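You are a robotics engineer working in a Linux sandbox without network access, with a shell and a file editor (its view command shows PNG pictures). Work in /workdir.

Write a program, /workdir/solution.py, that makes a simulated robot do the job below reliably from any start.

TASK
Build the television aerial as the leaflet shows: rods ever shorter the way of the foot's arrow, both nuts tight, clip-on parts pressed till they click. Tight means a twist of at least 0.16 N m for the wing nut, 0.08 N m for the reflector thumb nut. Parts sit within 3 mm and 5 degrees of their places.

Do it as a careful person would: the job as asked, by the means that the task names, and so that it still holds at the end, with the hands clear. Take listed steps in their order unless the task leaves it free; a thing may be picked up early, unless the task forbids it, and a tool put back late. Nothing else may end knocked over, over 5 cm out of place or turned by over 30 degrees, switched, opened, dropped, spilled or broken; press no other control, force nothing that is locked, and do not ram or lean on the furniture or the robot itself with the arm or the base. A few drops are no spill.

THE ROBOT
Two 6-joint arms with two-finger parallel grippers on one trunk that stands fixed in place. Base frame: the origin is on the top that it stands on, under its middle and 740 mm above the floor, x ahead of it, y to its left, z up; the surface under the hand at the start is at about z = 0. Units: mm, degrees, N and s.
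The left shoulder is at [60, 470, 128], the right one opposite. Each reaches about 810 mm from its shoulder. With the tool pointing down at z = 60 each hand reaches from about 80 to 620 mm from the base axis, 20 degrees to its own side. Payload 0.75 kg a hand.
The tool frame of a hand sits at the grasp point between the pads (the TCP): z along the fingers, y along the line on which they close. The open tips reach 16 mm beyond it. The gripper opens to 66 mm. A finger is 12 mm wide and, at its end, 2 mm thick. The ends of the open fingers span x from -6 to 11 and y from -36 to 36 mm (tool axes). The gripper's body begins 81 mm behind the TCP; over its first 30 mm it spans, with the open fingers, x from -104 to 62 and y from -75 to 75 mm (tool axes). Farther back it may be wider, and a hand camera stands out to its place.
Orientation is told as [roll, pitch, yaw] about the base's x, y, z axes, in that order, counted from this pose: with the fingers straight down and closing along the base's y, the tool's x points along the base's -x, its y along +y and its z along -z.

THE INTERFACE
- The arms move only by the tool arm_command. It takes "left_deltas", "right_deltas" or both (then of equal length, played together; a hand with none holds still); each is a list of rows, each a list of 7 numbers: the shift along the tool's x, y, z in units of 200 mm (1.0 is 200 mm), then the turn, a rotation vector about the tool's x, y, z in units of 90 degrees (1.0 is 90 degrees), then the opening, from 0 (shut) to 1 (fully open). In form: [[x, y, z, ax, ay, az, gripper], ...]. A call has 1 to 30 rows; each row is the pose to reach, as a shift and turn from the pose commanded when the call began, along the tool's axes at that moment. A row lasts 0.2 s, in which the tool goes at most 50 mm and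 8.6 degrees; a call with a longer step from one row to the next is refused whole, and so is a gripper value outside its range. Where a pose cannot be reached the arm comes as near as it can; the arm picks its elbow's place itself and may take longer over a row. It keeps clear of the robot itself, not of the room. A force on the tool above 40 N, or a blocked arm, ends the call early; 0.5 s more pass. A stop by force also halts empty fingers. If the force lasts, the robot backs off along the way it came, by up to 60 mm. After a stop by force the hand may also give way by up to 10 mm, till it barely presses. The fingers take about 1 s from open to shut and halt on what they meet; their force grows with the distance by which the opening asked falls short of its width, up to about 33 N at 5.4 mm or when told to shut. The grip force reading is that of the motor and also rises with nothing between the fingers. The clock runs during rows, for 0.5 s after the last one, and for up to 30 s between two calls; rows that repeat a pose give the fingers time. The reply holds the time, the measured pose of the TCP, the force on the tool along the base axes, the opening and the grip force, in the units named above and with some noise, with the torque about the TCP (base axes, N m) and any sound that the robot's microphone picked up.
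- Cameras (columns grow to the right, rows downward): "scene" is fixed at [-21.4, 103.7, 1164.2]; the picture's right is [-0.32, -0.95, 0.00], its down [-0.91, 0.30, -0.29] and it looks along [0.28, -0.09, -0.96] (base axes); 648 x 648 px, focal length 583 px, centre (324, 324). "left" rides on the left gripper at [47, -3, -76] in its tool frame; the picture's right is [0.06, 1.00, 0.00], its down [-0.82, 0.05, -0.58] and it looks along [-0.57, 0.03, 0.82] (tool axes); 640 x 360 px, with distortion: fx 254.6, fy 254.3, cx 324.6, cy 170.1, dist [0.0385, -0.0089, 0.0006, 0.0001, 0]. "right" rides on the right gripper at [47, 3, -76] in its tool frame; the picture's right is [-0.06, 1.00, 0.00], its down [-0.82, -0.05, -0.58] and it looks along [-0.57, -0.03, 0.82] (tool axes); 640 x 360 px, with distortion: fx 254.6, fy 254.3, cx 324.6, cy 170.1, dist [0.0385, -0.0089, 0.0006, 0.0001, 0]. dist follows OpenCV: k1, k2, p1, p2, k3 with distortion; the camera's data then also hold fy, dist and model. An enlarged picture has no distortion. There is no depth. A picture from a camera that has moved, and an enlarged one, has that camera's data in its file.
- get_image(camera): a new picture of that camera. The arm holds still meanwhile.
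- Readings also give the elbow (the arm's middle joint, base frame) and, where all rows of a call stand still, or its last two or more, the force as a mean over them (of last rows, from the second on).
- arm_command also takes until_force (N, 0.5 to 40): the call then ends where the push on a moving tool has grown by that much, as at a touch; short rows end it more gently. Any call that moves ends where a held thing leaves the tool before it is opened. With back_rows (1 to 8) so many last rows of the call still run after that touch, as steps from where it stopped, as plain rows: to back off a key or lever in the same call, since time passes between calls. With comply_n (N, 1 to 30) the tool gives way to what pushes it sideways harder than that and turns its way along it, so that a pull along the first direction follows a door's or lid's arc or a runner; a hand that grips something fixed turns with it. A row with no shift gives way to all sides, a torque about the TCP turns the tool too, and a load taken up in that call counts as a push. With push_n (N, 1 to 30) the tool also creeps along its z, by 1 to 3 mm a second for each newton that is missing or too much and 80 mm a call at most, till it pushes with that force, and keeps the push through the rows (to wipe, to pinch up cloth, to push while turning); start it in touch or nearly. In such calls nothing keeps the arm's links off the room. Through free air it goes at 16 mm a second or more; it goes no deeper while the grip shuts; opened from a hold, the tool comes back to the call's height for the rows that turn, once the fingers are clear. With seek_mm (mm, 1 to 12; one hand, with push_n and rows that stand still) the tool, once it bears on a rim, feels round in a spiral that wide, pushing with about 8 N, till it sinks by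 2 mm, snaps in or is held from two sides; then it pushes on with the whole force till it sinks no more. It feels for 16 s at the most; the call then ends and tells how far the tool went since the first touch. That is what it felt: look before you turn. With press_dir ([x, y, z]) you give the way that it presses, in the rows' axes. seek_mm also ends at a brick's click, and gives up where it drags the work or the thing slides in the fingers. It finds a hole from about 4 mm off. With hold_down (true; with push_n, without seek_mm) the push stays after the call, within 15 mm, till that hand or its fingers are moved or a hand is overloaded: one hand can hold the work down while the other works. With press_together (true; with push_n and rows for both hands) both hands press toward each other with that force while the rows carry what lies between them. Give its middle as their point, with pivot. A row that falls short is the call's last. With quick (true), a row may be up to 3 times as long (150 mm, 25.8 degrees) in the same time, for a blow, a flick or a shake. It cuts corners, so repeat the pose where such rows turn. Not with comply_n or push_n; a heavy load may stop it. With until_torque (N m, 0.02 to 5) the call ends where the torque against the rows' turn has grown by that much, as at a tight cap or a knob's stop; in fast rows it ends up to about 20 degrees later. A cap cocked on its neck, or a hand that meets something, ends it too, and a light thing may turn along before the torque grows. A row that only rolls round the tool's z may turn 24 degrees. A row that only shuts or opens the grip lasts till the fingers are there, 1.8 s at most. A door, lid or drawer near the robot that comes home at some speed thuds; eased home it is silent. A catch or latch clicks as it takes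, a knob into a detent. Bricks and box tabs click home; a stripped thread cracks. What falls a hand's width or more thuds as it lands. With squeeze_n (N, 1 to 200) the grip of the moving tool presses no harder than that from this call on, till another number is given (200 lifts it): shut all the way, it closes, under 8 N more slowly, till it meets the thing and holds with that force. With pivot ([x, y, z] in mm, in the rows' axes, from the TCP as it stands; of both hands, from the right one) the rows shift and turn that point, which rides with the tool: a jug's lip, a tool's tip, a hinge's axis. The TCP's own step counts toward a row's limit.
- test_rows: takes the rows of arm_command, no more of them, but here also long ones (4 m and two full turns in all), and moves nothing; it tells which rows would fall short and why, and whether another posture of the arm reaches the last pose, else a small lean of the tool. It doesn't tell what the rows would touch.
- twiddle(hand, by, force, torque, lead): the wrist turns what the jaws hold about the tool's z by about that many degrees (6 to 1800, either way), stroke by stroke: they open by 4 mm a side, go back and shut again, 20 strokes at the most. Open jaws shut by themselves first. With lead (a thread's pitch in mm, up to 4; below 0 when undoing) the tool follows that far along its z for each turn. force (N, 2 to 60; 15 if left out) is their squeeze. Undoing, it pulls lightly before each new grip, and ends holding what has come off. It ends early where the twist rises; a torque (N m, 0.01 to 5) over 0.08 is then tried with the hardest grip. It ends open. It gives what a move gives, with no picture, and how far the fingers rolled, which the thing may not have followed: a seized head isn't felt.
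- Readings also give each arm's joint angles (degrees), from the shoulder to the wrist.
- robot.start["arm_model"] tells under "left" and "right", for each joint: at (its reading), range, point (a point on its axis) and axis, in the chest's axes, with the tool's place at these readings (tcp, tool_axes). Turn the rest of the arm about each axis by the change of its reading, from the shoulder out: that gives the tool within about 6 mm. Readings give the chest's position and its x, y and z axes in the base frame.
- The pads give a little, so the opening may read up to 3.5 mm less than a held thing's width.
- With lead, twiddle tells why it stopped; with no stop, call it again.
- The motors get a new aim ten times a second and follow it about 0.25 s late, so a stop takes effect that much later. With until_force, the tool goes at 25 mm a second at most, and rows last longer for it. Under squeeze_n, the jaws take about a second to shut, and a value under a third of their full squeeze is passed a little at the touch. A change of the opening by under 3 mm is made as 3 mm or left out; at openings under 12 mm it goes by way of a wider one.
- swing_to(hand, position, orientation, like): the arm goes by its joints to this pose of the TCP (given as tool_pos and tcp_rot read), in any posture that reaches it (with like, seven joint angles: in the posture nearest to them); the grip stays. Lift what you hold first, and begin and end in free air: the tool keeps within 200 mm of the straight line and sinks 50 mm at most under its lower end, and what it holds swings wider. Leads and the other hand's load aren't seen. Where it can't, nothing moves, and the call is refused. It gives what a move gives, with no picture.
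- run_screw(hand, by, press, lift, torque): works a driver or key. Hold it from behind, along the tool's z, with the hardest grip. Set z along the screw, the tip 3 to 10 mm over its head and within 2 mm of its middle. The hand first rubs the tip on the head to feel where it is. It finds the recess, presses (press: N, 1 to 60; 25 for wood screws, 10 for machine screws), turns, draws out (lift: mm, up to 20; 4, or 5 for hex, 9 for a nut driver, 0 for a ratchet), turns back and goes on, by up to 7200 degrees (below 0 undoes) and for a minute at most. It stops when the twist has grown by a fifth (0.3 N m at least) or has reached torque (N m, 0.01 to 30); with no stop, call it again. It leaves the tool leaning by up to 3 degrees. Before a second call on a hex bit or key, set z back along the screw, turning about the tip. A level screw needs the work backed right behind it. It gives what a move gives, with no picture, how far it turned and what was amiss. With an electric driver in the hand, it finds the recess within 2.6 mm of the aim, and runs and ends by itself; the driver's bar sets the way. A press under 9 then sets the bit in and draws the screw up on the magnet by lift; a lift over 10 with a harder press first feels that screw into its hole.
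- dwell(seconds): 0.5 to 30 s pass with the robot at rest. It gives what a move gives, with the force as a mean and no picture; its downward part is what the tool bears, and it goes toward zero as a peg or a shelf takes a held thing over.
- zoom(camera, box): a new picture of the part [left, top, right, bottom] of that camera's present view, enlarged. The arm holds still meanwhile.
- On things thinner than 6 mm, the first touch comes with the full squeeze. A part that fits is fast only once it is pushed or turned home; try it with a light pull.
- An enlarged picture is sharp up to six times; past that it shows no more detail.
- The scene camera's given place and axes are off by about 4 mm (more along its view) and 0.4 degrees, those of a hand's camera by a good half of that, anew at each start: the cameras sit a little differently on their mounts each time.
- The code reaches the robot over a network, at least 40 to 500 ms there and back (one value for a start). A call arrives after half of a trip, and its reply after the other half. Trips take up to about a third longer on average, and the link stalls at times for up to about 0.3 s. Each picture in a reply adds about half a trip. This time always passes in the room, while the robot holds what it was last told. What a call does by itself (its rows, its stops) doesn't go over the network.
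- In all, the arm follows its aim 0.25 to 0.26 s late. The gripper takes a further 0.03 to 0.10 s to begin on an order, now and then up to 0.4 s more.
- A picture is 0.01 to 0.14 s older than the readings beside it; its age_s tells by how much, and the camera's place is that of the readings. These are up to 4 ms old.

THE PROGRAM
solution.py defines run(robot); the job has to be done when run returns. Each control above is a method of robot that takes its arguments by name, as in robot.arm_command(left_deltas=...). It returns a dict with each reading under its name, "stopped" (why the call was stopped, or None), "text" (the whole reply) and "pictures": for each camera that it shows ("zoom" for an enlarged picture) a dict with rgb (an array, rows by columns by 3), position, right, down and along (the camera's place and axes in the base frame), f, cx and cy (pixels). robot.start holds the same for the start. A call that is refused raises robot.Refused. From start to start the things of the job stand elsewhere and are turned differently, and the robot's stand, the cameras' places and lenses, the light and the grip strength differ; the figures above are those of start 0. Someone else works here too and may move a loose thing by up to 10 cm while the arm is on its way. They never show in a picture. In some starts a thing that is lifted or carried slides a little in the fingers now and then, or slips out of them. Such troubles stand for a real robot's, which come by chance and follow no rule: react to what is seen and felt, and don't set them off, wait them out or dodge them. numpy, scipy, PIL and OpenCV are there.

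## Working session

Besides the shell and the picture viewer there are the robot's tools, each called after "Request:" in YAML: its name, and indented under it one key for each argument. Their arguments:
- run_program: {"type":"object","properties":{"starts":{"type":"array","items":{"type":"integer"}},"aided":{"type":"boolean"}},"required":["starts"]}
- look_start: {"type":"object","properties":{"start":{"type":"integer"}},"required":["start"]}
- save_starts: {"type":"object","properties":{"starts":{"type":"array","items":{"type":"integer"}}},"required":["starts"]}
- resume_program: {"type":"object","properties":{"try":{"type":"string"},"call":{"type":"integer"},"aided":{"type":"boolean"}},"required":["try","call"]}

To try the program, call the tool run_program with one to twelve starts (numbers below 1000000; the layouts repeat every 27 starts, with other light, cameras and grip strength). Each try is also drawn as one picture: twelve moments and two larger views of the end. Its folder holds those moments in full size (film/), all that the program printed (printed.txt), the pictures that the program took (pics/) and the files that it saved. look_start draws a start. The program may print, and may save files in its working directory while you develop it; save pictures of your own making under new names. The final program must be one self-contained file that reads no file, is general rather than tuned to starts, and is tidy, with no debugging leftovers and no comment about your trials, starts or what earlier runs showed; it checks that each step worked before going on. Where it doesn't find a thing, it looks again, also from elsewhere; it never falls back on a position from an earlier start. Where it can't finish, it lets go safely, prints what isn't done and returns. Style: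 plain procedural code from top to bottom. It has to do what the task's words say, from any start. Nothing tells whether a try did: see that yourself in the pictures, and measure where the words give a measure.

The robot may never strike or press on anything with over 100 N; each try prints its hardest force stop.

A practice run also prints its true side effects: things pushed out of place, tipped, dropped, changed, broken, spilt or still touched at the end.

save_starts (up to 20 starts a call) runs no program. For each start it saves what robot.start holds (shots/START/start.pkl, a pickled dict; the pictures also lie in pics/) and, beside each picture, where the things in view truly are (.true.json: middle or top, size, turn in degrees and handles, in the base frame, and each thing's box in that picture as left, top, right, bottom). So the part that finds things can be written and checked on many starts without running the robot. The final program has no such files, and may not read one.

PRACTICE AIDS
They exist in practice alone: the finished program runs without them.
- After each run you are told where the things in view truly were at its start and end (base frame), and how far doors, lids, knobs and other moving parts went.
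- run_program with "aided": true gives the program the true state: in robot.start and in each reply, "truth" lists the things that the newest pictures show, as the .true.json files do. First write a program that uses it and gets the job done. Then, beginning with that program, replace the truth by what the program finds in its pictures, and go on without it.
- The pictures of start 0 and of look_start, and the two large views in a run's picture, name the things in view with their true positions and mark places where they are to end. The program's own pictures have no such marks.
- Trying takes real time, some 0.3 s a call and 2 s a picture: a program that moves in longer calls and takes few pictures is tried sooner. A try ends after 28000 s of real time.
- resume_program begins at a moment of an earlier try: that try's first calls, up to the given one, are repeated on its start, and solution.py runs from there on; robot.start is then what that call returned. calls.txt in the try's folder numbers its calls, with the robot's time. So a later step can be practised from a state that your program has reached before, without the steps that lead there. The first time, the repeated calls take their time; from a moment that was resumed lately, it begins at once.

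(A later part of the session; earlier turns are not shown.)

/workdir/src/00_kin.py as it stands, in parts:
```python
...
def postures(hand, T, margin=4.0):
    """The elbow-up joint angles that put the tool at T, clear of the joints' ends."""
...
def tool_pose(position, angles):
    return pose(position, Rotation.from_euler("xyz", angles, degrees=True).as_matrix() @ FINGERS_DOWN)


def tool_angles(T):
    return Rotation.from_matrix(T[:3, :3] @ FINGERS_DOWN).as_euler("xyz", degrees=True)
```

Request:
run_program:
  starts: [1]

```text
start 1: the program ran to its end; ended at 142 s after 159 calls; force stops 3, the hardest at 57 N; side effects: none; picture: runs/003_start1/film.png
truly, at the start (base frame, mm): aerial boom middle [205.0, 20.0, 20.0], turned -90.0 degrees; boom clamp middle [113.0, -293.0, 6.0], turned -138.0 degrees; reflector grid middle [388.0, 418.0, 58.0], turned -86.0 degrees; balun board middle [400.0, 285.0, 24.0], turned -90.0 degrees; aerial mast middle [168.0, 307.0, 18.0], turned 142.0 degrees; wing nut middle [213.0, -397.0, 15.0], turned 169.0 degrees; red aerial rod middle [385.0, -330.0, 21.0], turned -90.0 degrees; orange aerial rod middle [385.0, -225.0, 21.0], turned -90.0 degrees; yellow aerial rod middle [385.0, -400.0, 21.0], turned -90.0 degrees; green aerial rod middle [385.0, -295.0, 21.0], turned -90.0 degrees; blue aerial rod middle [385.0, -365.0, 21.0], turned -90.0 degrees; white aerial rod middle [385.0, -260.0, 21.0], turned -90.0 degrees; reflector thumb nut middle [273.0, -269.0, 15.0], turned 37.0 degrees; dipole loop middle [360.0, 350.0, 26.0], turned -90.0 degrees; grey dipole lid middle [315.0, 285.0, 13.0], turned -90.0 degrees; aerial foot middle [365.0, 30.0, 28.0], turned -90.0 degrees
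truly, at the end (base frame, mm): aerial boom middle [212.0, 19.0, 20.0], turned -89.0 degrees; boom clamp middle [113.0, -293.0, 6.0], turned -138.0 degrees; reflector grid middle [404.0, 506.0, 30.0], turned 91.0 degrees; balun board middle [395.0, 204.0, 24.0], turned -92.0 degrees; aerial mast middle [169.0, 306.0, 18.0], turned 145.0 degrees; wing nut middle [229.0, -399.0, 15.0], turned 170.0 degrees; red aerial rod middle [398.0, -328.0, 21.0], turned -84.0 degrees; orange aerial rod middle [396.0, -221.0, 21.0], turned -89.0 degrees; yellow aerial rod middle [399.0, -398.0, 21.0], turned -89.0 degrees; green aerial rod middle [397.0, -293.0, 21.0], turned -86.0 degrees; blue aerial rod middle [398.0, -363.0, 21.0], turned -89.0 degrees; white aerial rod middle [421.0, -264.0, 23.0], turned -46.0 degrees; dipole loop middle [408.0, 302.0, 26.0], turned -108.0 degrees; grey dipole lid middle [318.0, 286.0, 13.0], turned -89.0 degrees; red dust cap middle [504.0, 301.0, 17.0], turned -81.0 degrees; kit board middle [347.0, 31.0, 10.0], turned -89.0 degrees
621795654297
right [ 17.9 -14.8 139.6   4.9  69.5  15.6] [17.7, -14.0, 0.0, 139.5, 5.0, 69.4, 15.0] [3.8, 1.3, -1.5] None 1.5
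  (358, 640, 3) 801.8 3.15 times; it has an f, cx and cy of its own 0.4754977226257324 0.37883996963500977
no ik right [ 179.54359075 -400.           58.75046856]
refused it found no way there; nothing moved
right [ 12.  -43.5 158.4  10.2  52.9 -38.3] [11.8, -43.1, 0.0, 158.3, 10.3, 53.2, -38.7] [1.7, 0.3, 1.2] None 0.8
  (358, 640, 3) 811.4 3.19 times; it has an f, cx and cy of its own 0.4585750102996826 0.39215683937072754
right [  -8.7   -4.2  138.3   23.1   74.9 -150.6] [-8.4, -4.0, 0.0, 138.9, 22.8, 74.4, -150.5] [-2.8, 0.3, -0.9] None 1.2
  (358, 640, 3) 797.1 3.13 times; it has an f, cx and cy of its own 0.6093003749847412 0.41493773460388184
right [ 56.1 -17.1 143.8  14.   62.5  48.6] [55.8, -16.1, 0.0, 143.7, 14.2, 62.7, 48.1] [2.2, 1.5, 0.2] None 2.0
  (358, 640, 3) 800.1 3.14 times; it has an f, cx and cy of its own 0.48235154151916504 0.401792049407959
refused it found no way there; nothing moved
no ik right [ 116.         -326.45640925   49.75046856]
right [ 86.9 -36.8 157.3 -13.2  48.9  49.7] [86.8, -35.9, 0.0, 157.1, -12.9, 49.3, 49.8] [0.8, 2.7, 1.5] None 0.8
  (358, 640, 3) 809.0 3.18 times; it has an f, cx and cy of its own 0.5114803314208984 0.39925432205200195
refused it found no way there; nothing moved
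right [ 54.9   8.3 111.5  13.1  69.4  49.3] [55.1, 8.5, 0.0, 112.3, 12.6, 69.2, 49.5] [-1.8, -3.2, -0.8] None 1.0
  (358, 640, 3) 677.5 2.66 times; it has an f, cx and cy of its own 0.4564833641052246 0.40979981422424316
right [ 90.6   2.2 129.1 -42.8  57.6 117.1] [90.4, 3.6, 0.0, 128.8, -42.2, 57.8, 116.7] [-0.6, 3.9, -2.2] None 1.2
  (358, 640, 3) 681.8 2.68 times; it has an f, cx and cy of its own 0.543264627456665 0.4328131675720215
right [ 45.8 -12.4 145.8  52.   30.5 -86.4] [45.9, -11.4, 0.0, 145.7, 51.6, 30.8, -86.1] [2.6, 3.4, -0.4] None 2.2
  (358, 640, 3) 693.1 2.72 times; it has an f, cx and cy of its own 0.7375223636627197 0.566411018371582
right [ 68.4  -7.6 131.6  -8.7  42.6  29.1] [68.3, -7.4, 0.0, 132.3, -8.7, 42.5, 29.2] [-0.7, -4.2, -1.4] None 1.8
  (358, 640, 3) 696.2 2.73 times; it has an f, cx and cy of its own 0.5546913146972656 0.47713398933410645
right [  37.9    3.8  126.9   42.1   58.8 -117.7] [38.0, 4.2, 0.0, 127.4, 41.5, 58.6, -117.4] [-2.8, -2.0, -0.1] None 1.9
  (358, 640, 3) 693.5 2.72 times; it has an f, cx and cy of its own 0.5797622203826904 0.5059068202972412
1798417973.9737177
```

```bash
cd /workdir; ls runs/*; ls
```

```text
runs/002_start1:
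calls.txt
film
film.png
pics
printed.txt
solution.py

runs/003_start1:
calls.txt
film
film.png
pics
printed.txt
solution.py
survey.pkl
pics
runs
shots
solution.py
src
start0
tools
```

```bash
cd /workdir; head -c 600 runs/003_start1/printed.txt; grep -v "None\|times" runs/003_start1/printed.txt | cut -c1-250; cat > tools/sheet.py <<'E'
import sys,os,cv2,numpy as np
def sheet(files,out,cols=3,w=640):
    ims=[]
    for f in files:
        im=cv2.imread(f) if isinstance(f,str) else f
        im=cv2.resize(im,(w,int(im.shape[0]*w/im.shape[1])),interpolation=cv2.INTER_AREA)
        if isinstance(f,str): cv2.putText(im,os.path.basename(f)[:-4],(3,14),0,0.5,(0,255,255),1)
        ims.append(im)
    rows=[]
    for i in range(0,len(ims),cols):
        r=ims[i:i+cols]; h=max(x.shape[0] for x in r)
        R=np.zeros((h,w*cols,3),np.uint8)
        for j,x in enumerate(r): R[:x.shape[0],j*w:(j+1)*w]=x
        rows.append(R)
    cv2.imwrite(out,np.vstack(rows))
if __name__=='__main__':
    sheet(sys.argv[3:],'/workdir/pics/m.png',int(sys.argv[1]),int(sys.argv[2]))
E
python3 tools/sheet.py 5 390 $(ls runs/003_start1/pics/*zoom.png)
```

```text
2 /workdir/runs/003_start1 posix.uname_result(sysname='Linux', nodename='vm', release='7.3.0-fc-v793', version='#1 SMP PREEMPT_DYNAMIC Tue Jan  1 00:00:00 UTC 1980', machine='x86_64') 1798417817.272087
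right [-25.3 -24.7  94.4   0.  110.4 -25.3] [-25.4, -24.0, 0.0, 94.3, 0.1, 110.2, -25.6] [3.2, -1.2, 2.1] None 1.9
left [24.3 20.9 90.7  6.2 82.2 22.7] [24.2, 21.2, 0.0, 90.5, 6.0, 82.3, 22.9] [-0.4, -0.7, 1.8] None 1.3
  (358, 640, 3) 733.4 2.88 times; it has an f, cx and cy of its own 0.9182438850402832 0.6535916328430176
left [ 44.7  -4.9 136.4 -49.6  32.   84. ] [44.5, -4.0, 0.0, 136.2, -49.2 /workdir/runs/003_start1 posix.uname_result(sysname='Linux', nodename='vm', release='7.3.0-fc-v793', version='#1 SMP PREEMPT_DYNAMIC Tue Jan  1 00:00:00 UTC 1980', machine='x86_64') 1798417817.272087
left [   4.8    8.9  118.4   42.6   57.7 -110.3] [20.4, 1.5, 0.0, 126.2, 4.7, 48.9, -26.7] [-3.1, 0.7, 7.7] stopped (left hand): the force on the tool passed its limit at 57 N (the readings are from after the stop); the commanded pose is now the meas
left [   6.3   -3.7  136.8   45.8   52.7 -114.2] [28.2, -8.7, 0.0, 141.1, 4.5, 48.5, -22.1] [3.1, -2.6, 1.8] stopped (left hand): the force on the tool passed its limit at 50 N (the readings are from after the stop); the commanded pose is now the mea
refused it found no way there; nothing moved
right [  13.8   -9.6  144.3   48.9   47.7 -111. ] [35.6, -11.4, 0.0, 145.2, 9.5, 47.9, -23.4] [-1.7, -1.1, 1.5] stopped (right hand): the force on the tool passed its limit at 50 N (the readings are from after the stop); the commanded pose is now the
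no ik right [ 179.54359075 -400.           58.75046856]
refused it found no way there; nothing moved
refused it found no way there; nothing moved
no ik right [ 116.         -326.45640925   49.75046856]
refused it found no way there; nothing moved
1798417973.9737177
```

View /workdir/pics/m.png

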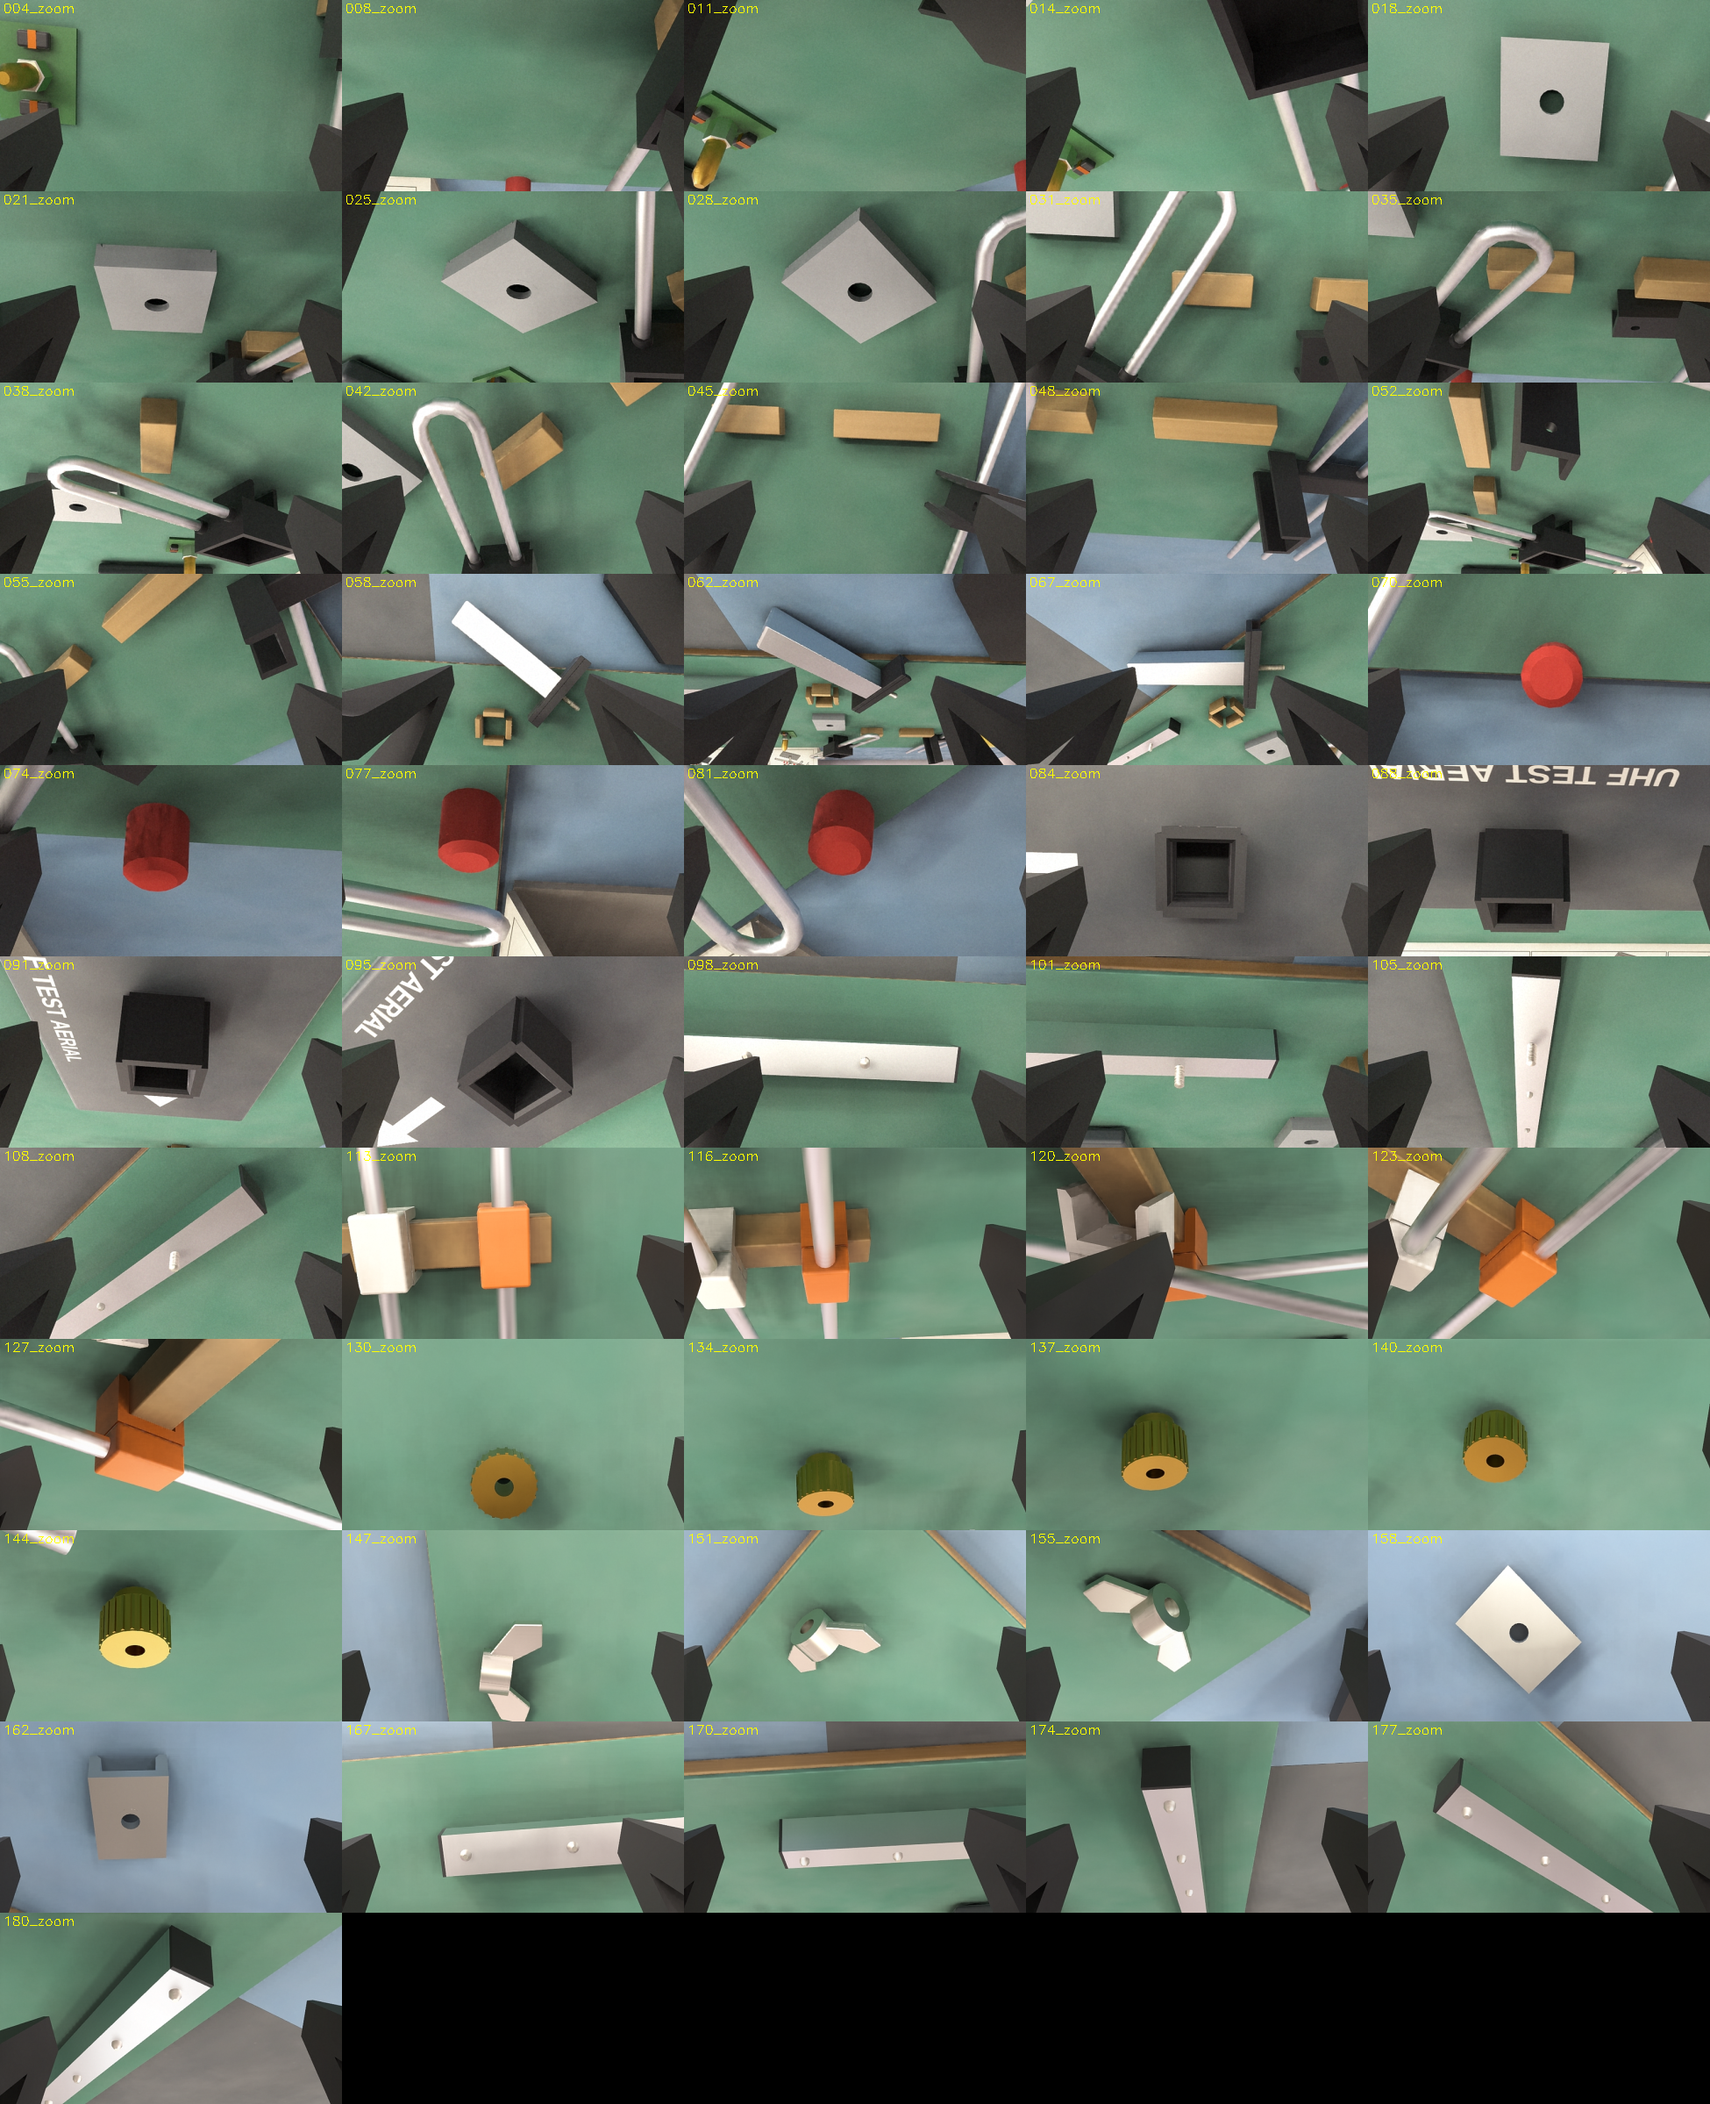

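```bash
cd /workdir; P=runs/003_start1/pics; python3 - <<'E'
import cv2,numpy as np,sys
sys.path.insert(0,'tools')
from sheet import sheet
ims=[]
for n in ('004','011','021','038','048','052','062','084','120','127','155','162'):
    im=cv2.imread(f'runs/003_start1/pics/{n}_zoom.png')
    ims.append((255*(im/255.)**0.6).astype(np.uint8))
sheet(ims,'pics/m.png',3,640)
E
```

```text
(no output)
```

View /workdir/pics/m.png

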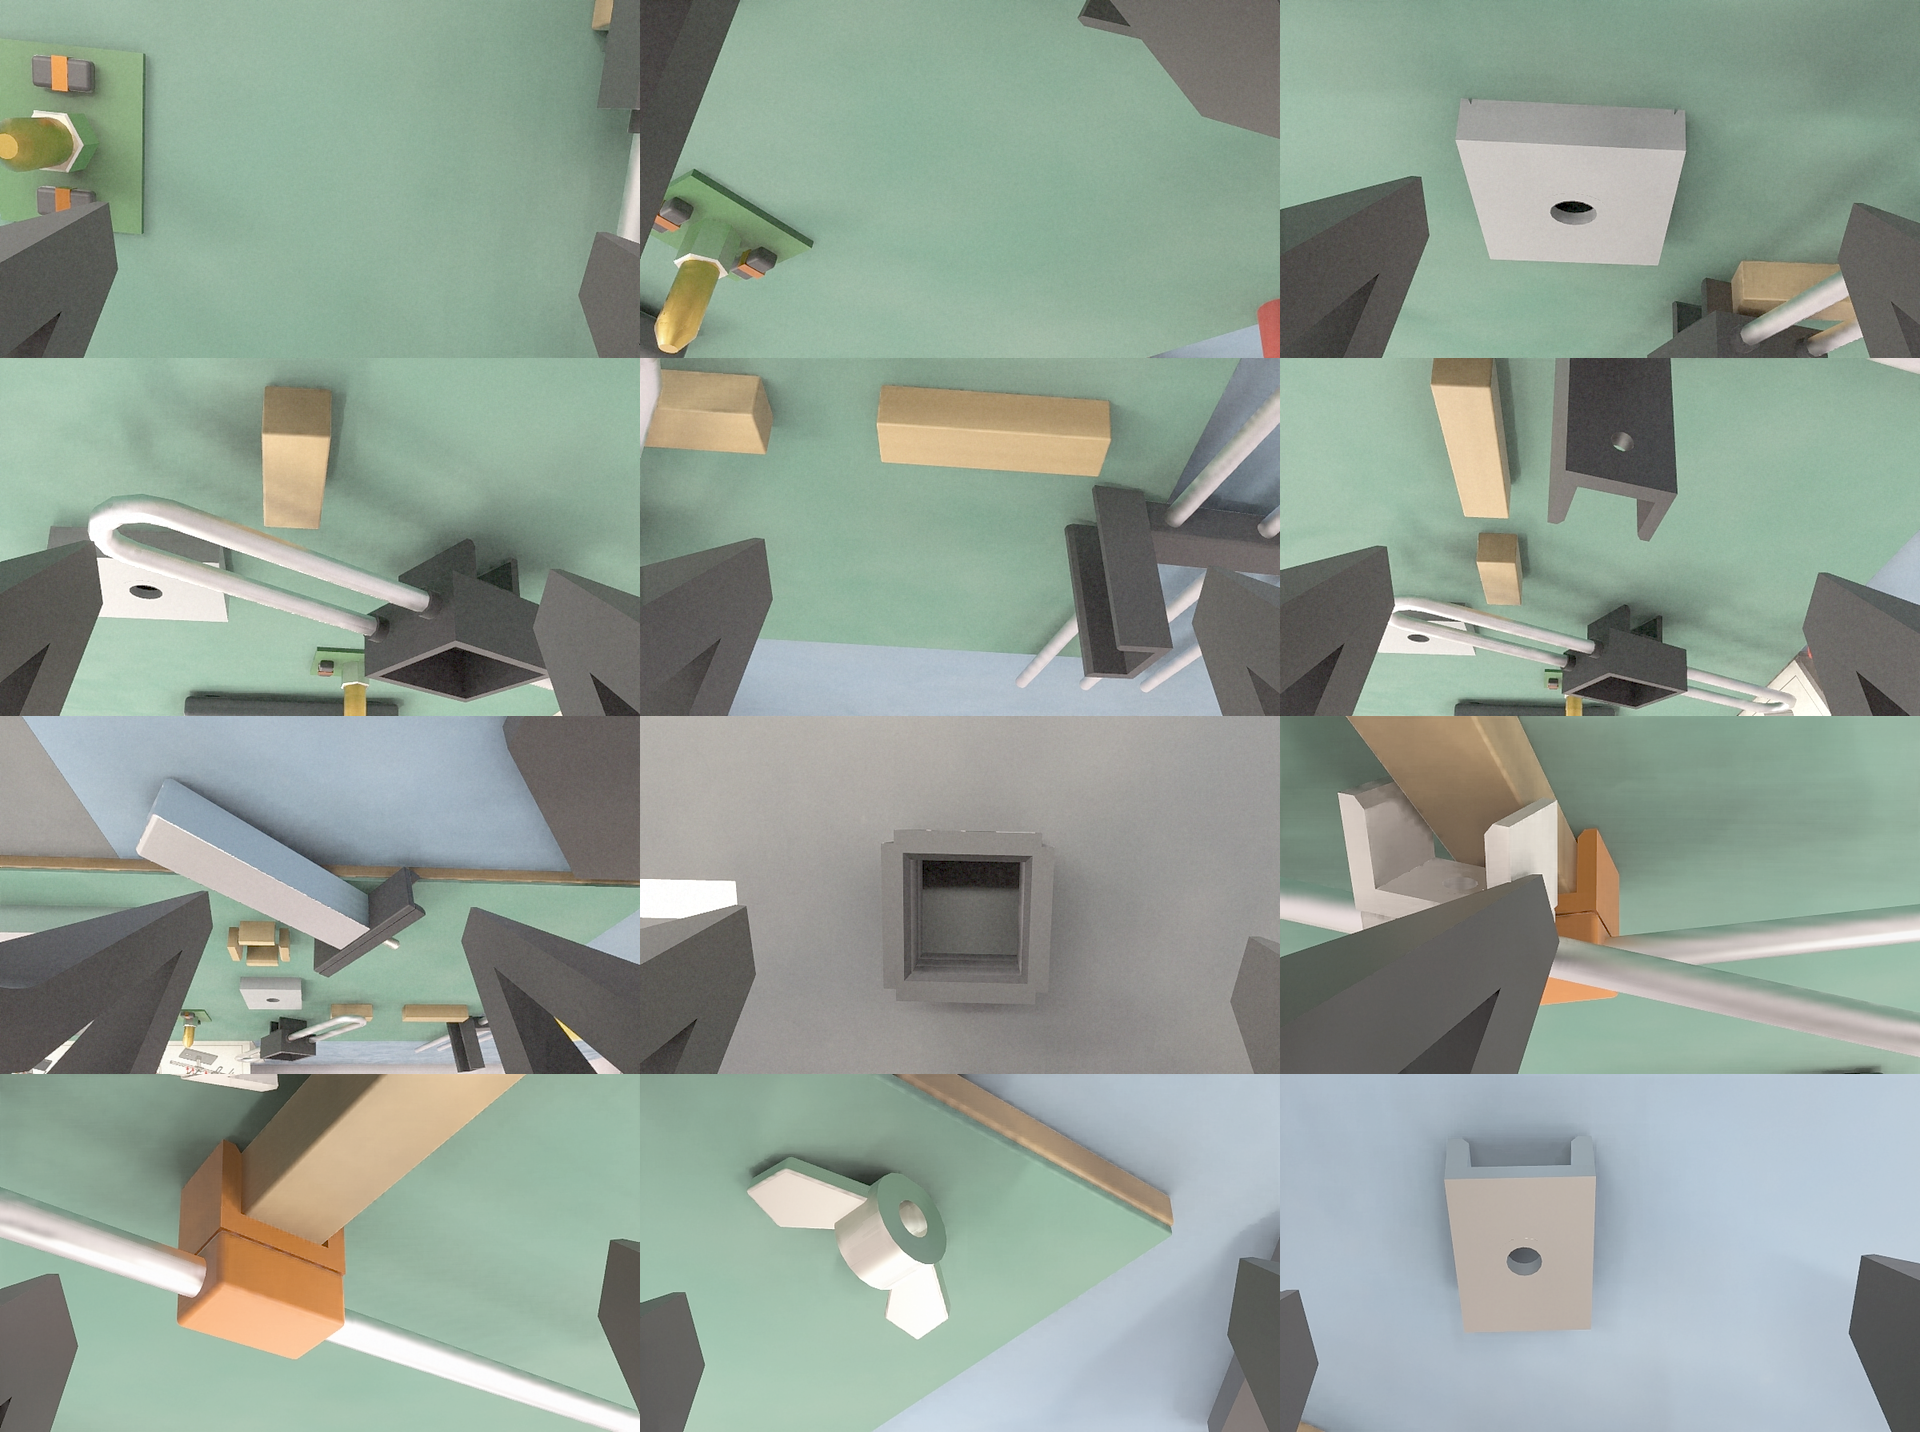

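```bash
cd /workdir; python3 - <<'E'
import pickle
for i in range(20):
    s=pickle.load(open(f'shots/{i}/start.pkl','rb'))
    print(i,s['left_tool_pos'],s['right_tool_pos'],end=' | ')
E
cat > /tmp/survey.py <<'E'
import time,os,pickle
def run(robot):
    t0=time.time()
    log=[]
    def sw(h,T):
        q=postures(h,T)[0]
        return robot.swing_to(hand=h,position=T[:3,3].tolist(),orientation=tool_angles(T).tolist(),like=[q[0],q[1],0,q[2],q[3],q[4],q[5]])
    sw('left',tool_pose([130,630,280],[0,0,60])); r=sw('right',tool_pose([130,-630,280],[0,0,-60]))
    g=robot.get_image(camera='scene'); p=g['pictures']['scene']
    truth={t['name']:t for t in g['truth']} if isinstance(g['truth'],list) else g['truth']
    def zoom(P,size):
        d=np.array(P)-p['position']; z=d@p['along']; u=p['cx']+p['f']*(d@p['right'])/z; v=p['cy']+p['f']*(d@p['down'])/z
        s=max(p['f']*size/z/2,54)
        u=np.clip(u,s,648-s); v=np.clip(v,s,648-s)
        return robot.zoom(camera='scene',box=[u-s,v-s,u+s,v+s])
    tiles=[]
    for x in (150,430):
        for y in (-560,-280,0,280,500):
            z=zoom([x,y,10],400); tiles.append(z['pictures']['zoom'])
            if isinstance(z.get('truth'),list):
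                for t in z['truth']: truth.setdefault(t['name'],t)
    pickle.dump(dict(truth=truth,scene=p,tiles=tiles,reply={k:v for k,v in r.items() if k!='pictures'}),open('tiles.pkl','wb'))
    close=[]
    done=[]
    for n,t in truth.items():
        if not any(k in n for k in('aerial','boom','refl','balun','nut','dipole','cap')): continue
        if any(np.linalg.norm(np.array(t['centre'])-d)<40 for d in done): continue
        done.append(np.array(t['centre']))
        close.append(zoom(t['centre'],max(t['size'])*1.15)['pictures']['zoom'])
    pickle.dump(close,open('close.pkl','wb'))
    print(t0,time.time()-t0,len(truth))
E
cat src/00_kin.py /tmp/survey.py > solution.py
```

```text
0 [347.2, 61.0, 243.7] [373.8, -284.7, 242.7] | 1 [330.4, 122.2, 221.4] [314.0, -160.8, 283.6] | 2 [341.6, 87.9, 221.3] [395.6, -471.1, 216.0] | 3 [331.5, 120.2, 260.6] [344.0, -236.2, 222.3] | 4 [328.2, 128.7, 271.8] [293.7, -196.8, 294.6] | 5 [350.8, 35.6, 220.2] [393.4, -351.4, 244.8] | 6 [351.1, 36.6, 220.5] [310.5, -280.1, 308.1] | 7 [351.0, 36.1, 221.7] [372.0, -358.6, 253.9] | 8 [340.1, 92.9, 220.4] [367.6, -196.5, 222.0] | 9 [288.2, 15.6, 221.0] [315.2, -274.6, 296.3] | 10 [288.2, 18.3, 220.5] [395.8, -470.0, 213.8] | 11 [396.9, 470.5, 292.7] [347.8, -408.8, 298.4] | 12 [332.9, 115.8, 221.2] [395.3, -471.0, 213.8] | 13 [330.2, 123.8, 221.3] [395.3, -470.5, 215.5] | 14 [351.3, 32.2, 220.0] [302.8, -353.0, 323.0] | 15 [332.6, 117.8, 221.2] [395.5, -469.8, 215.7] | 16 [281.1, 65.2, 272.2] [396.4, -470.6, 266.2] | 17 [326.5, 134.9, 275.0] [366.6, -199.4, 222.2] | 18 [287.9, 13.5, 220.3] [307.2, -284.2, 297.5] | 19 [339.6, 92.4, 221.0] [301.1, -184.7, 298.2] | 
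```

Request:
run_program:
  starts: [0,1,2,3]
  aided: true

```text
start 0: the program ran to its end; ended at 9 s after 26 calls; force stops 0; side effects: none; picture: runs/004_start0/film.png
truly, at the start (base frame, mm): aerial boom middle [103.0, -77.0, 12.0], turned -95.0 degrees; boom clamp middle [158.0, -344.0, 10.0], turned 174.0 degrees; reflector grid middle [411.0, 456.0, 58.0], turned 97.0 degrees; balun board middle [400.0, 285.0, 24.0], turned -90.0 degrees; aerial mast middle [151.0, 312.0, 15.0], turned 7.0 degrees; wing nut middle [229.0, -373.0, 15.0], turned 19.0 degrees; red aerial rod middle [385.0, -330.0, 21.0], turned -90.0 degrees; orange aerial rod middle [385.0, -225.0, 21.0], turned -90.0 degrees; yellow aerial rod middle [385.0, -400.0, 21.0], turned -90.0 degrees; green aerial rod middle [385.0, -295.0, 21.0], turned -90.0 degrees; blue aerial rod middle [385.0, -365.0, 21.0], turned -90.0 degrees; white aerial rod middle [385.0, -260.0, 21.0], turned -90.0 degrees; reflector thumb nut middle [177.0, -306.0, 15.0], turned -132.0 degrees; dipole loop middle [360.0, 350.0, 26.0], turned -90.0 degrees; grey dipole lid middle [298.0, 257.0, 13.0], turned -127.0 degrees; red dust cap middle [469.0, 307.0, 17.0], turned 77.0 degrees
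truly, at the end (base frame, mm): aerial boom middle [103.0, -77.0, 12.0], turned -95.0 degrees; boom clamp middle [158.0, -344.0, 10.0], turned 174.0 degrees; reflector grid middle [411.0, 456.0, 58.0], turned 97.0 degrees; balun board middle [400.0, 285.0, 24.0], turned -90.0 degrees; aerial mast middle [151.0, 312.0, 15.0], turned 7.0 degrees; wing nut middle [229.0, -373.0, 15.0], turned 19.0 degrees; red aerial rod middle [385.0, -330.0, 21.0], turned -90.0 degrees; orange aerial rod middle [385.0, -225.0, 21.0], turned -90.0 degrees; yellow aerial rod middle [385.0, -400.0, 21.0], turned -90.0 degrees; green aerial rod middle [385.0, -295.0, 21.0], turned -90.0 degrees; blue aerial rod middle [385.0, -365.0, 21.0], turned -90.0 degrees; white aerial rod middle [385.0, -260.0, 21.0], turned -90.0 degrees; reflector thumb nut middle [177.0, -306.0, 15.0], turned -132.0 degrees; dipole loop middle [360.0, 350.0, 26.0], turned -90.0 degrees; grey dipole lid middle [298.0, 257.0, 13.0], turned -127.0 degrees; red dust cap middle [469.0, 307.0, 17.0], turned 77.0 degrees
1798418159.1254914 18.418112993240356 16

start 1: the program ran to its end; ended at 12 s after 26 calls; force stops 0; side effects: none; picture: runs/004_start1/film.png
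truly, at the start (base frame, mm): aerial boom middle [205.0, 20.0, 20.0], turned -90.0 degrees; boom clamp middle [113.0, -293.0, 6.0], turned -138.0 degrees; reflector grid middle [388.0, 418.0, 58.0], turned -86.0 degrees; balun board middle [400.0, 285.0, 24.0], turned -90.0 degrees; aerial mast middle [168.0, 307.0, 18.0], turned 142.0 degrees; wing nut middle [213.0, -397.0, 15.0], turned 169.0 degrees; red aerial rod middle [385.0, -330.0, 21.0], turned -90.0 degrees; orange aerial rod middle [385.0, -225.0, 21.0], turned -90.0 degrees; yellow aerial rod middle [385.0, -400.0, 21.0], turned -90.0 degrees; green aerial rod middle [385.0, -295.0, 21.0], turned -90.0 degrees; blue aerial rod middle [385.0, -365.0, 21.0], turned -90.0 degrees; white aerial rod middle [385.0, -260.0, 21.0], turned -90.0 degrees; reflector thumb nut middle [273.0, -269.0, 15.0], turned 37.0 degrees; dipole loop middle [360.0, 350.0, 26.0], turned -90.0 degrees; grey dipole lid middle [315.0, 285.0, 13.0], turned -90.0 degrees; aerial foot middle [365.0, 30.0, 28.0], turned -90.0 degrees
truly, at the end (base frame, mm): aerial boom middle [205.0, 20.0, 20.0], turned -90.0 degrees; boom clamp middle [113.0, -293.0, 6.0], turned -138.0 degrees; reflector grid middle [388.0, 418.0, 58.0], turned -86.0 degrees; balun board middle [400.0, 285.0, 24.0], turned -90.0 degrees; aerial mast middle [168.0, 307.0, 18.0], turned 142.0 degrees; wing nut middle [213.0, -397.0, 15.0], turned 169.0 degrees; red aerial rod middle [385.0, -330.0, 21.0], turned -90.0 degrees; orange aerial rod middle [385.0, -225.0, 21.0], turned -90.0 degrees; yellow aerial rod middle [385.0, -400.0, 21.0], turned -90.0 degrees; green aerial rod middle [385.0, -295.0, 21.0], turned -90.0 degrees; blue aerial rod middle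 [385.0, -365.0, 21.0], turned -90.0 degrees; white aerial rod middle [385.0, -260.0, 21.0], turned -90.0 degrees; reflector thumb nut middle [273.0, -269.0, 15.0], turned 37.0 degrees; dipole loop middle [360.0, 350.0, 26.0], turned -90.0 degrees; grey dipole lid middle [315.0, 285.0, 13.0], turned -90.0 degrees; red dust cap middle [508.0, 296.0, 17.0], turned -93.0 degrees
1798418159.1465678 20.09308171272278 16

start 2: the program ran to its end; ended at 12 s after 27 calls; force stops 0; side effects: none; picture: runs/004_start2/film.png
truly, at the start (base frame, mm): aerial boom middle [151.0, -44.0, 8.0], turned 91.0 degrees; boom clamp middle [94.0, -282.0, 6.0], turned -83.0 degrees; reflector grid middle [360.0, 425.0, 58.0], turned -90.0 degrees; balun board middle [448.0, 264.0, 24.0], turned -107.0 degrees; aerial mast middle [146.0, 306.0, 16.0], turned -72.0 degrees; wing nut middle [261.0, -278.0, 15.0], turned 120.0 degrees; red aerial rod middle [224.0, -334.0, 15.0], turned -5.0 degrees; orange aerial rod middle [385.0, -225.0, 21.0], turned -90.0 degrees; yellow aerial rod middle [385.0, -400.0, 21.0], turned -90.0 degrees; green aerial rod middle [385.0, -295.0, 21.0], turned -90.0 degrees; blue aerial rod middle [385.0, -365.0, 21.0], turned -90.0 degrees; white aerial rod middle [385.0, -260.0, 21.0], turned -90.0 degrees; reflector thumb nut middle [157.0, -326.0, 7.0], turned -94.0 degrees; dipole loop middle [360.0, 350.0, 26.0], turned -90.0 degrees; grey dipole lid middle [315.0, 285.0, 13.0], turned -90.0 degrees; red dust cap middle [265.0, 255.0, 17.0], turned -2.0 degrees
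truly, at the end (base frame, mm): aerial boom middle [151.0, -44.0, 8.0], turned 91.0 degrees; boom clamp middle [94.0, -282.0, 6.0], turned -83.0 degrees; reflector grid middle [360.0, 425.0, 58.0], turned -90.0 degrees; balun board middle [448.0, 264.0, 24.0], turned -107.0 degrees; aerial mast middle [146.0, 306.0, 16.0], turned -72.0 degrees; wing nut middle [261.0, -278.0, 15.0], turned 120.0 degrees; red aerial rod middle [224.0, -334.0, 15.0], turned -5.0 degrees; orange aerial rod middle [385.0, -225.0, 21.0], turned -90.0 degrees; yellow aerial rod middle [385.0, -400.0, 21.0], turned -90.0 degrees; green aerial rod middle [385.0, -295.0, 21.0], turned -90.0 degrees; blue aerial rod middle [385.0, -365.0, 21.0], turned -90.0 degrees; white aerial rod middle [385.0, -260.0, 21.0], turned -90.0 degrees; reflector thumb nut middle [157.0, -326.0, 7.0], turned -94.0 degrees; dipole loop middle [360.0, 350.0, 26.0], turned -90.0 degrees; grey dipole lid middle [315.0, 285.0, 13.0], turned -90.0 degrees; red dust cap middle [265.0, 255.0, 17.0], turned -2.0 degrees
1798418159.5605092 20.24481463432312 16

start 3: the program ran to its end; ended at 11 s after 27 calls; force stops 0; side effects: none; picture: runs/004_start3/film.png
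truly, at the start (base frame, mm): aerial boom middle [205.0, 20.0, 20.0], turned -90.0 degrees; boom clamp middle [266.0, -428.0, 9.0], turned 156.0 degrees; reflector grid middle [432.0, 458.0, 58.0], turned 72.0 degrees; balun board middle [380.0, 265.0, 24.0], turned -14.0 degrees; aerial mast middle [180.0, 304.0, 19.0], turned 167.0 degrees; wing nut middle [503.0, -283.0, 15.0], turned 176.0 degrees; red aerial rod middle [407.0, -335.0, 15.0], turned -3.0 degrees; orange aerial rod middle [385.0, -225.0, 21.0], turned -90.0 degrees; yellow aerial rod middle [385.0, -400.0, 21.0], turned -90.0 degrees; green aerial rod middle [385.0, -295.0, 21.0], turned -90.0 degrees; blue aerial rod middle [385.0, -365.0, 21.0], turned -90.0 degrees; white aerial rod middle [385.0, -260.0, 21.0], turned -90.0 degrees; reflector thumb nut middle [219.0, -351.0, 15.0], turned -18.0 degrees; dipole loop middle [360.0, 350.0, 26.0], turned -90.0 degrees; grey dipole lid middle [271.0, 258.0, 13.0], turned -124.0 degrees; red dust cap middle [498.0, 354.0, 17.0], turned -1.0 degrees
truly, at the end (base frame, mm): aerial boom middle [205.0, 20.0, 20.0], turned -90.0 degrees; boom clamp middle [266.0, -428.0, 9.0], turned 156.0 degrees; reflector grid middle [432.0, 458.0, 58.0], turned 72.0 degrees; balun board middle [380.0, 265.0, 24.0], turned -14.0 degrees; aerial mast middle [180.0, 304.0, 19.0], turned 167.0 degrees; wing nut middle [503.0, -283.0, 15.0], turned 176.0 degrees; red aerial rod middle [407.0, -335.0, 15.0], turned -3.0 degrees; orange aerial rod middle [385.0, -225.0, 21.0], turned -90.0 degrees; yellow aerial rod middle [385.0, -400.0, 21.0], turned -90.0 degrees; green aerial rod middle [385.0, -295.0, 21.0], turned -90.0 degrees; blue aerial rod middle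 [385.0, -365.0, 21.0], turned -90.0 degrees; white aerial rod middle [385.0, -260.0, 21.0], turned -90.0 degrees; reflector thumb nut middle [219.0, -351.0, 15.0], turned -18.0 degrees; dipole loop middle [360.0, 350.0, 26.0], turned -90.0 degrees; grey dipole lid middle [271.0, 258.0, 13.0], turned -124.0 degrees; red dust cap middle [498.0, 354.0, 17.0], turned -1.0 degrees
1798418159.153501 19.8075270652771 16
```

```bash
df -h /workdir | tail -1; du -sh /workdir/runs/*
```

```text
/dev/vda        252G  1.7G   80G   3% /
9.7M	/workdir/runs/002_start1
103M	/workdir/runs/003_start1
45M	/workdir/runs/004_start0
44M	/workdir/runs/004_start1
49M	/workdir/runs/004_start2
47M	/workdir/runs/004_start3
```

```bash
cd /workdir; python3 - <<'E'
import cv2,numpy as np,sys,pickle
sys.path.insert(0,'tools')
from sheet import sheet
# metric top-down rectification with a mm grid
def ortho(p,c,yaw,z,w,h,s):
    a=np.radians(yaw); ex=np.array([np.cos(a),np.sin(a),0]); ey=np.array([-np.sin(a),np.cos(a),0])
    u,v=np.meshgrid((np.arange(w*s)+.5)/s-w/2,h/2-(np.arange(h*s)+.5)/s)
    P=np.array([c[0],c[1],z])+u[...,None]*ex+v[...,None]*ey-p['position']
    d=P@p['along']
    im=cv2.remap(p['rgb'][...,::-1],(p['cx']+p['f']*(P@p['right'])/d-.5).astype('f4'),(p['cy']+p['f']*(P@p['down'])/d-.5).astype('f4'),cv2.INTER_CUBIC)
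    im=(255*(im/255.)**0.7).astype(np.uint8)
    for x in range(-(w//20)*10,w//2+1,10):
        X=int((x+w/2)*s); cv2.line(im,(X,0),(X,6),(0,255,255)); cv2.putText(im,str(x),(X-8,16),0,0.33,(0,255,255))
    for y in range(-(h//20)*10,h//2+1,10):
        Y=int((h/2-y)*s); cv2.line(im,(0,Y),(6,Y),(0,255,255)); cv2.putText(im,str(y),(8,Y+3),0,0.33,(0,255,255))
    return im
def best(L,c):
    o=[]
    for p in L:
        d=np.array(c)-p['position']; z=d@p['along']; o.append(np.hypot(p['cx']+p['f']*(d@p['right'])/z-324,p['cy']+p['f']*(d@p['down'])/z-324))
    return L[int(np.argmin(o))]
ims=[]
for st,n,z,w,h,s in ((1,'aerial mast',28,160,100,4),(3,'aerial mast',28,160,100,4),(2,'red aerial rod',22,80,50,8),(1,'wing nut',16,80,50,8),(2,'reflector thumb nut',8,80,50,8),(1,'balun board',10,80,50,8),(1,'reflector grid',22,128,80,5),(1,'dipole loop',44,128,80,5),(1,'aerial foot',18,320,200,2)):
    t=pickle.load(open(f'runs/004_start{st}/tiles.pkl','rb'))['truth'][n]
    p=best(pickle.load(open(f'runs/004_start{st}/close.pkl','rb')),t['centre'])
    ims.append(ortho(p,t['centre'],t['yaw']+(90 if n=='aerial mast' else 0),z,w,h,s))
sheet(ims,'pics/m.png',3,640)
t=pickle.load(open(f'runs/004_start1/tiles.pkl','rb'))['truth']['aerial boom']
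p=best(pickle.load(open(f'runs/004_start1/close.pkl','rb')),t['centre'])
im=ortho(p,t['centre'],-90,23,480,40,4)
cv2.imwrite('pics/m.png',np.vstack([cv2.imread('pics/m.png'),im]))
E
```

```text
Traceback (most recent call last):
  File "<stdin>", line 24, in <module>
KeyError: 'aerial foot'
```

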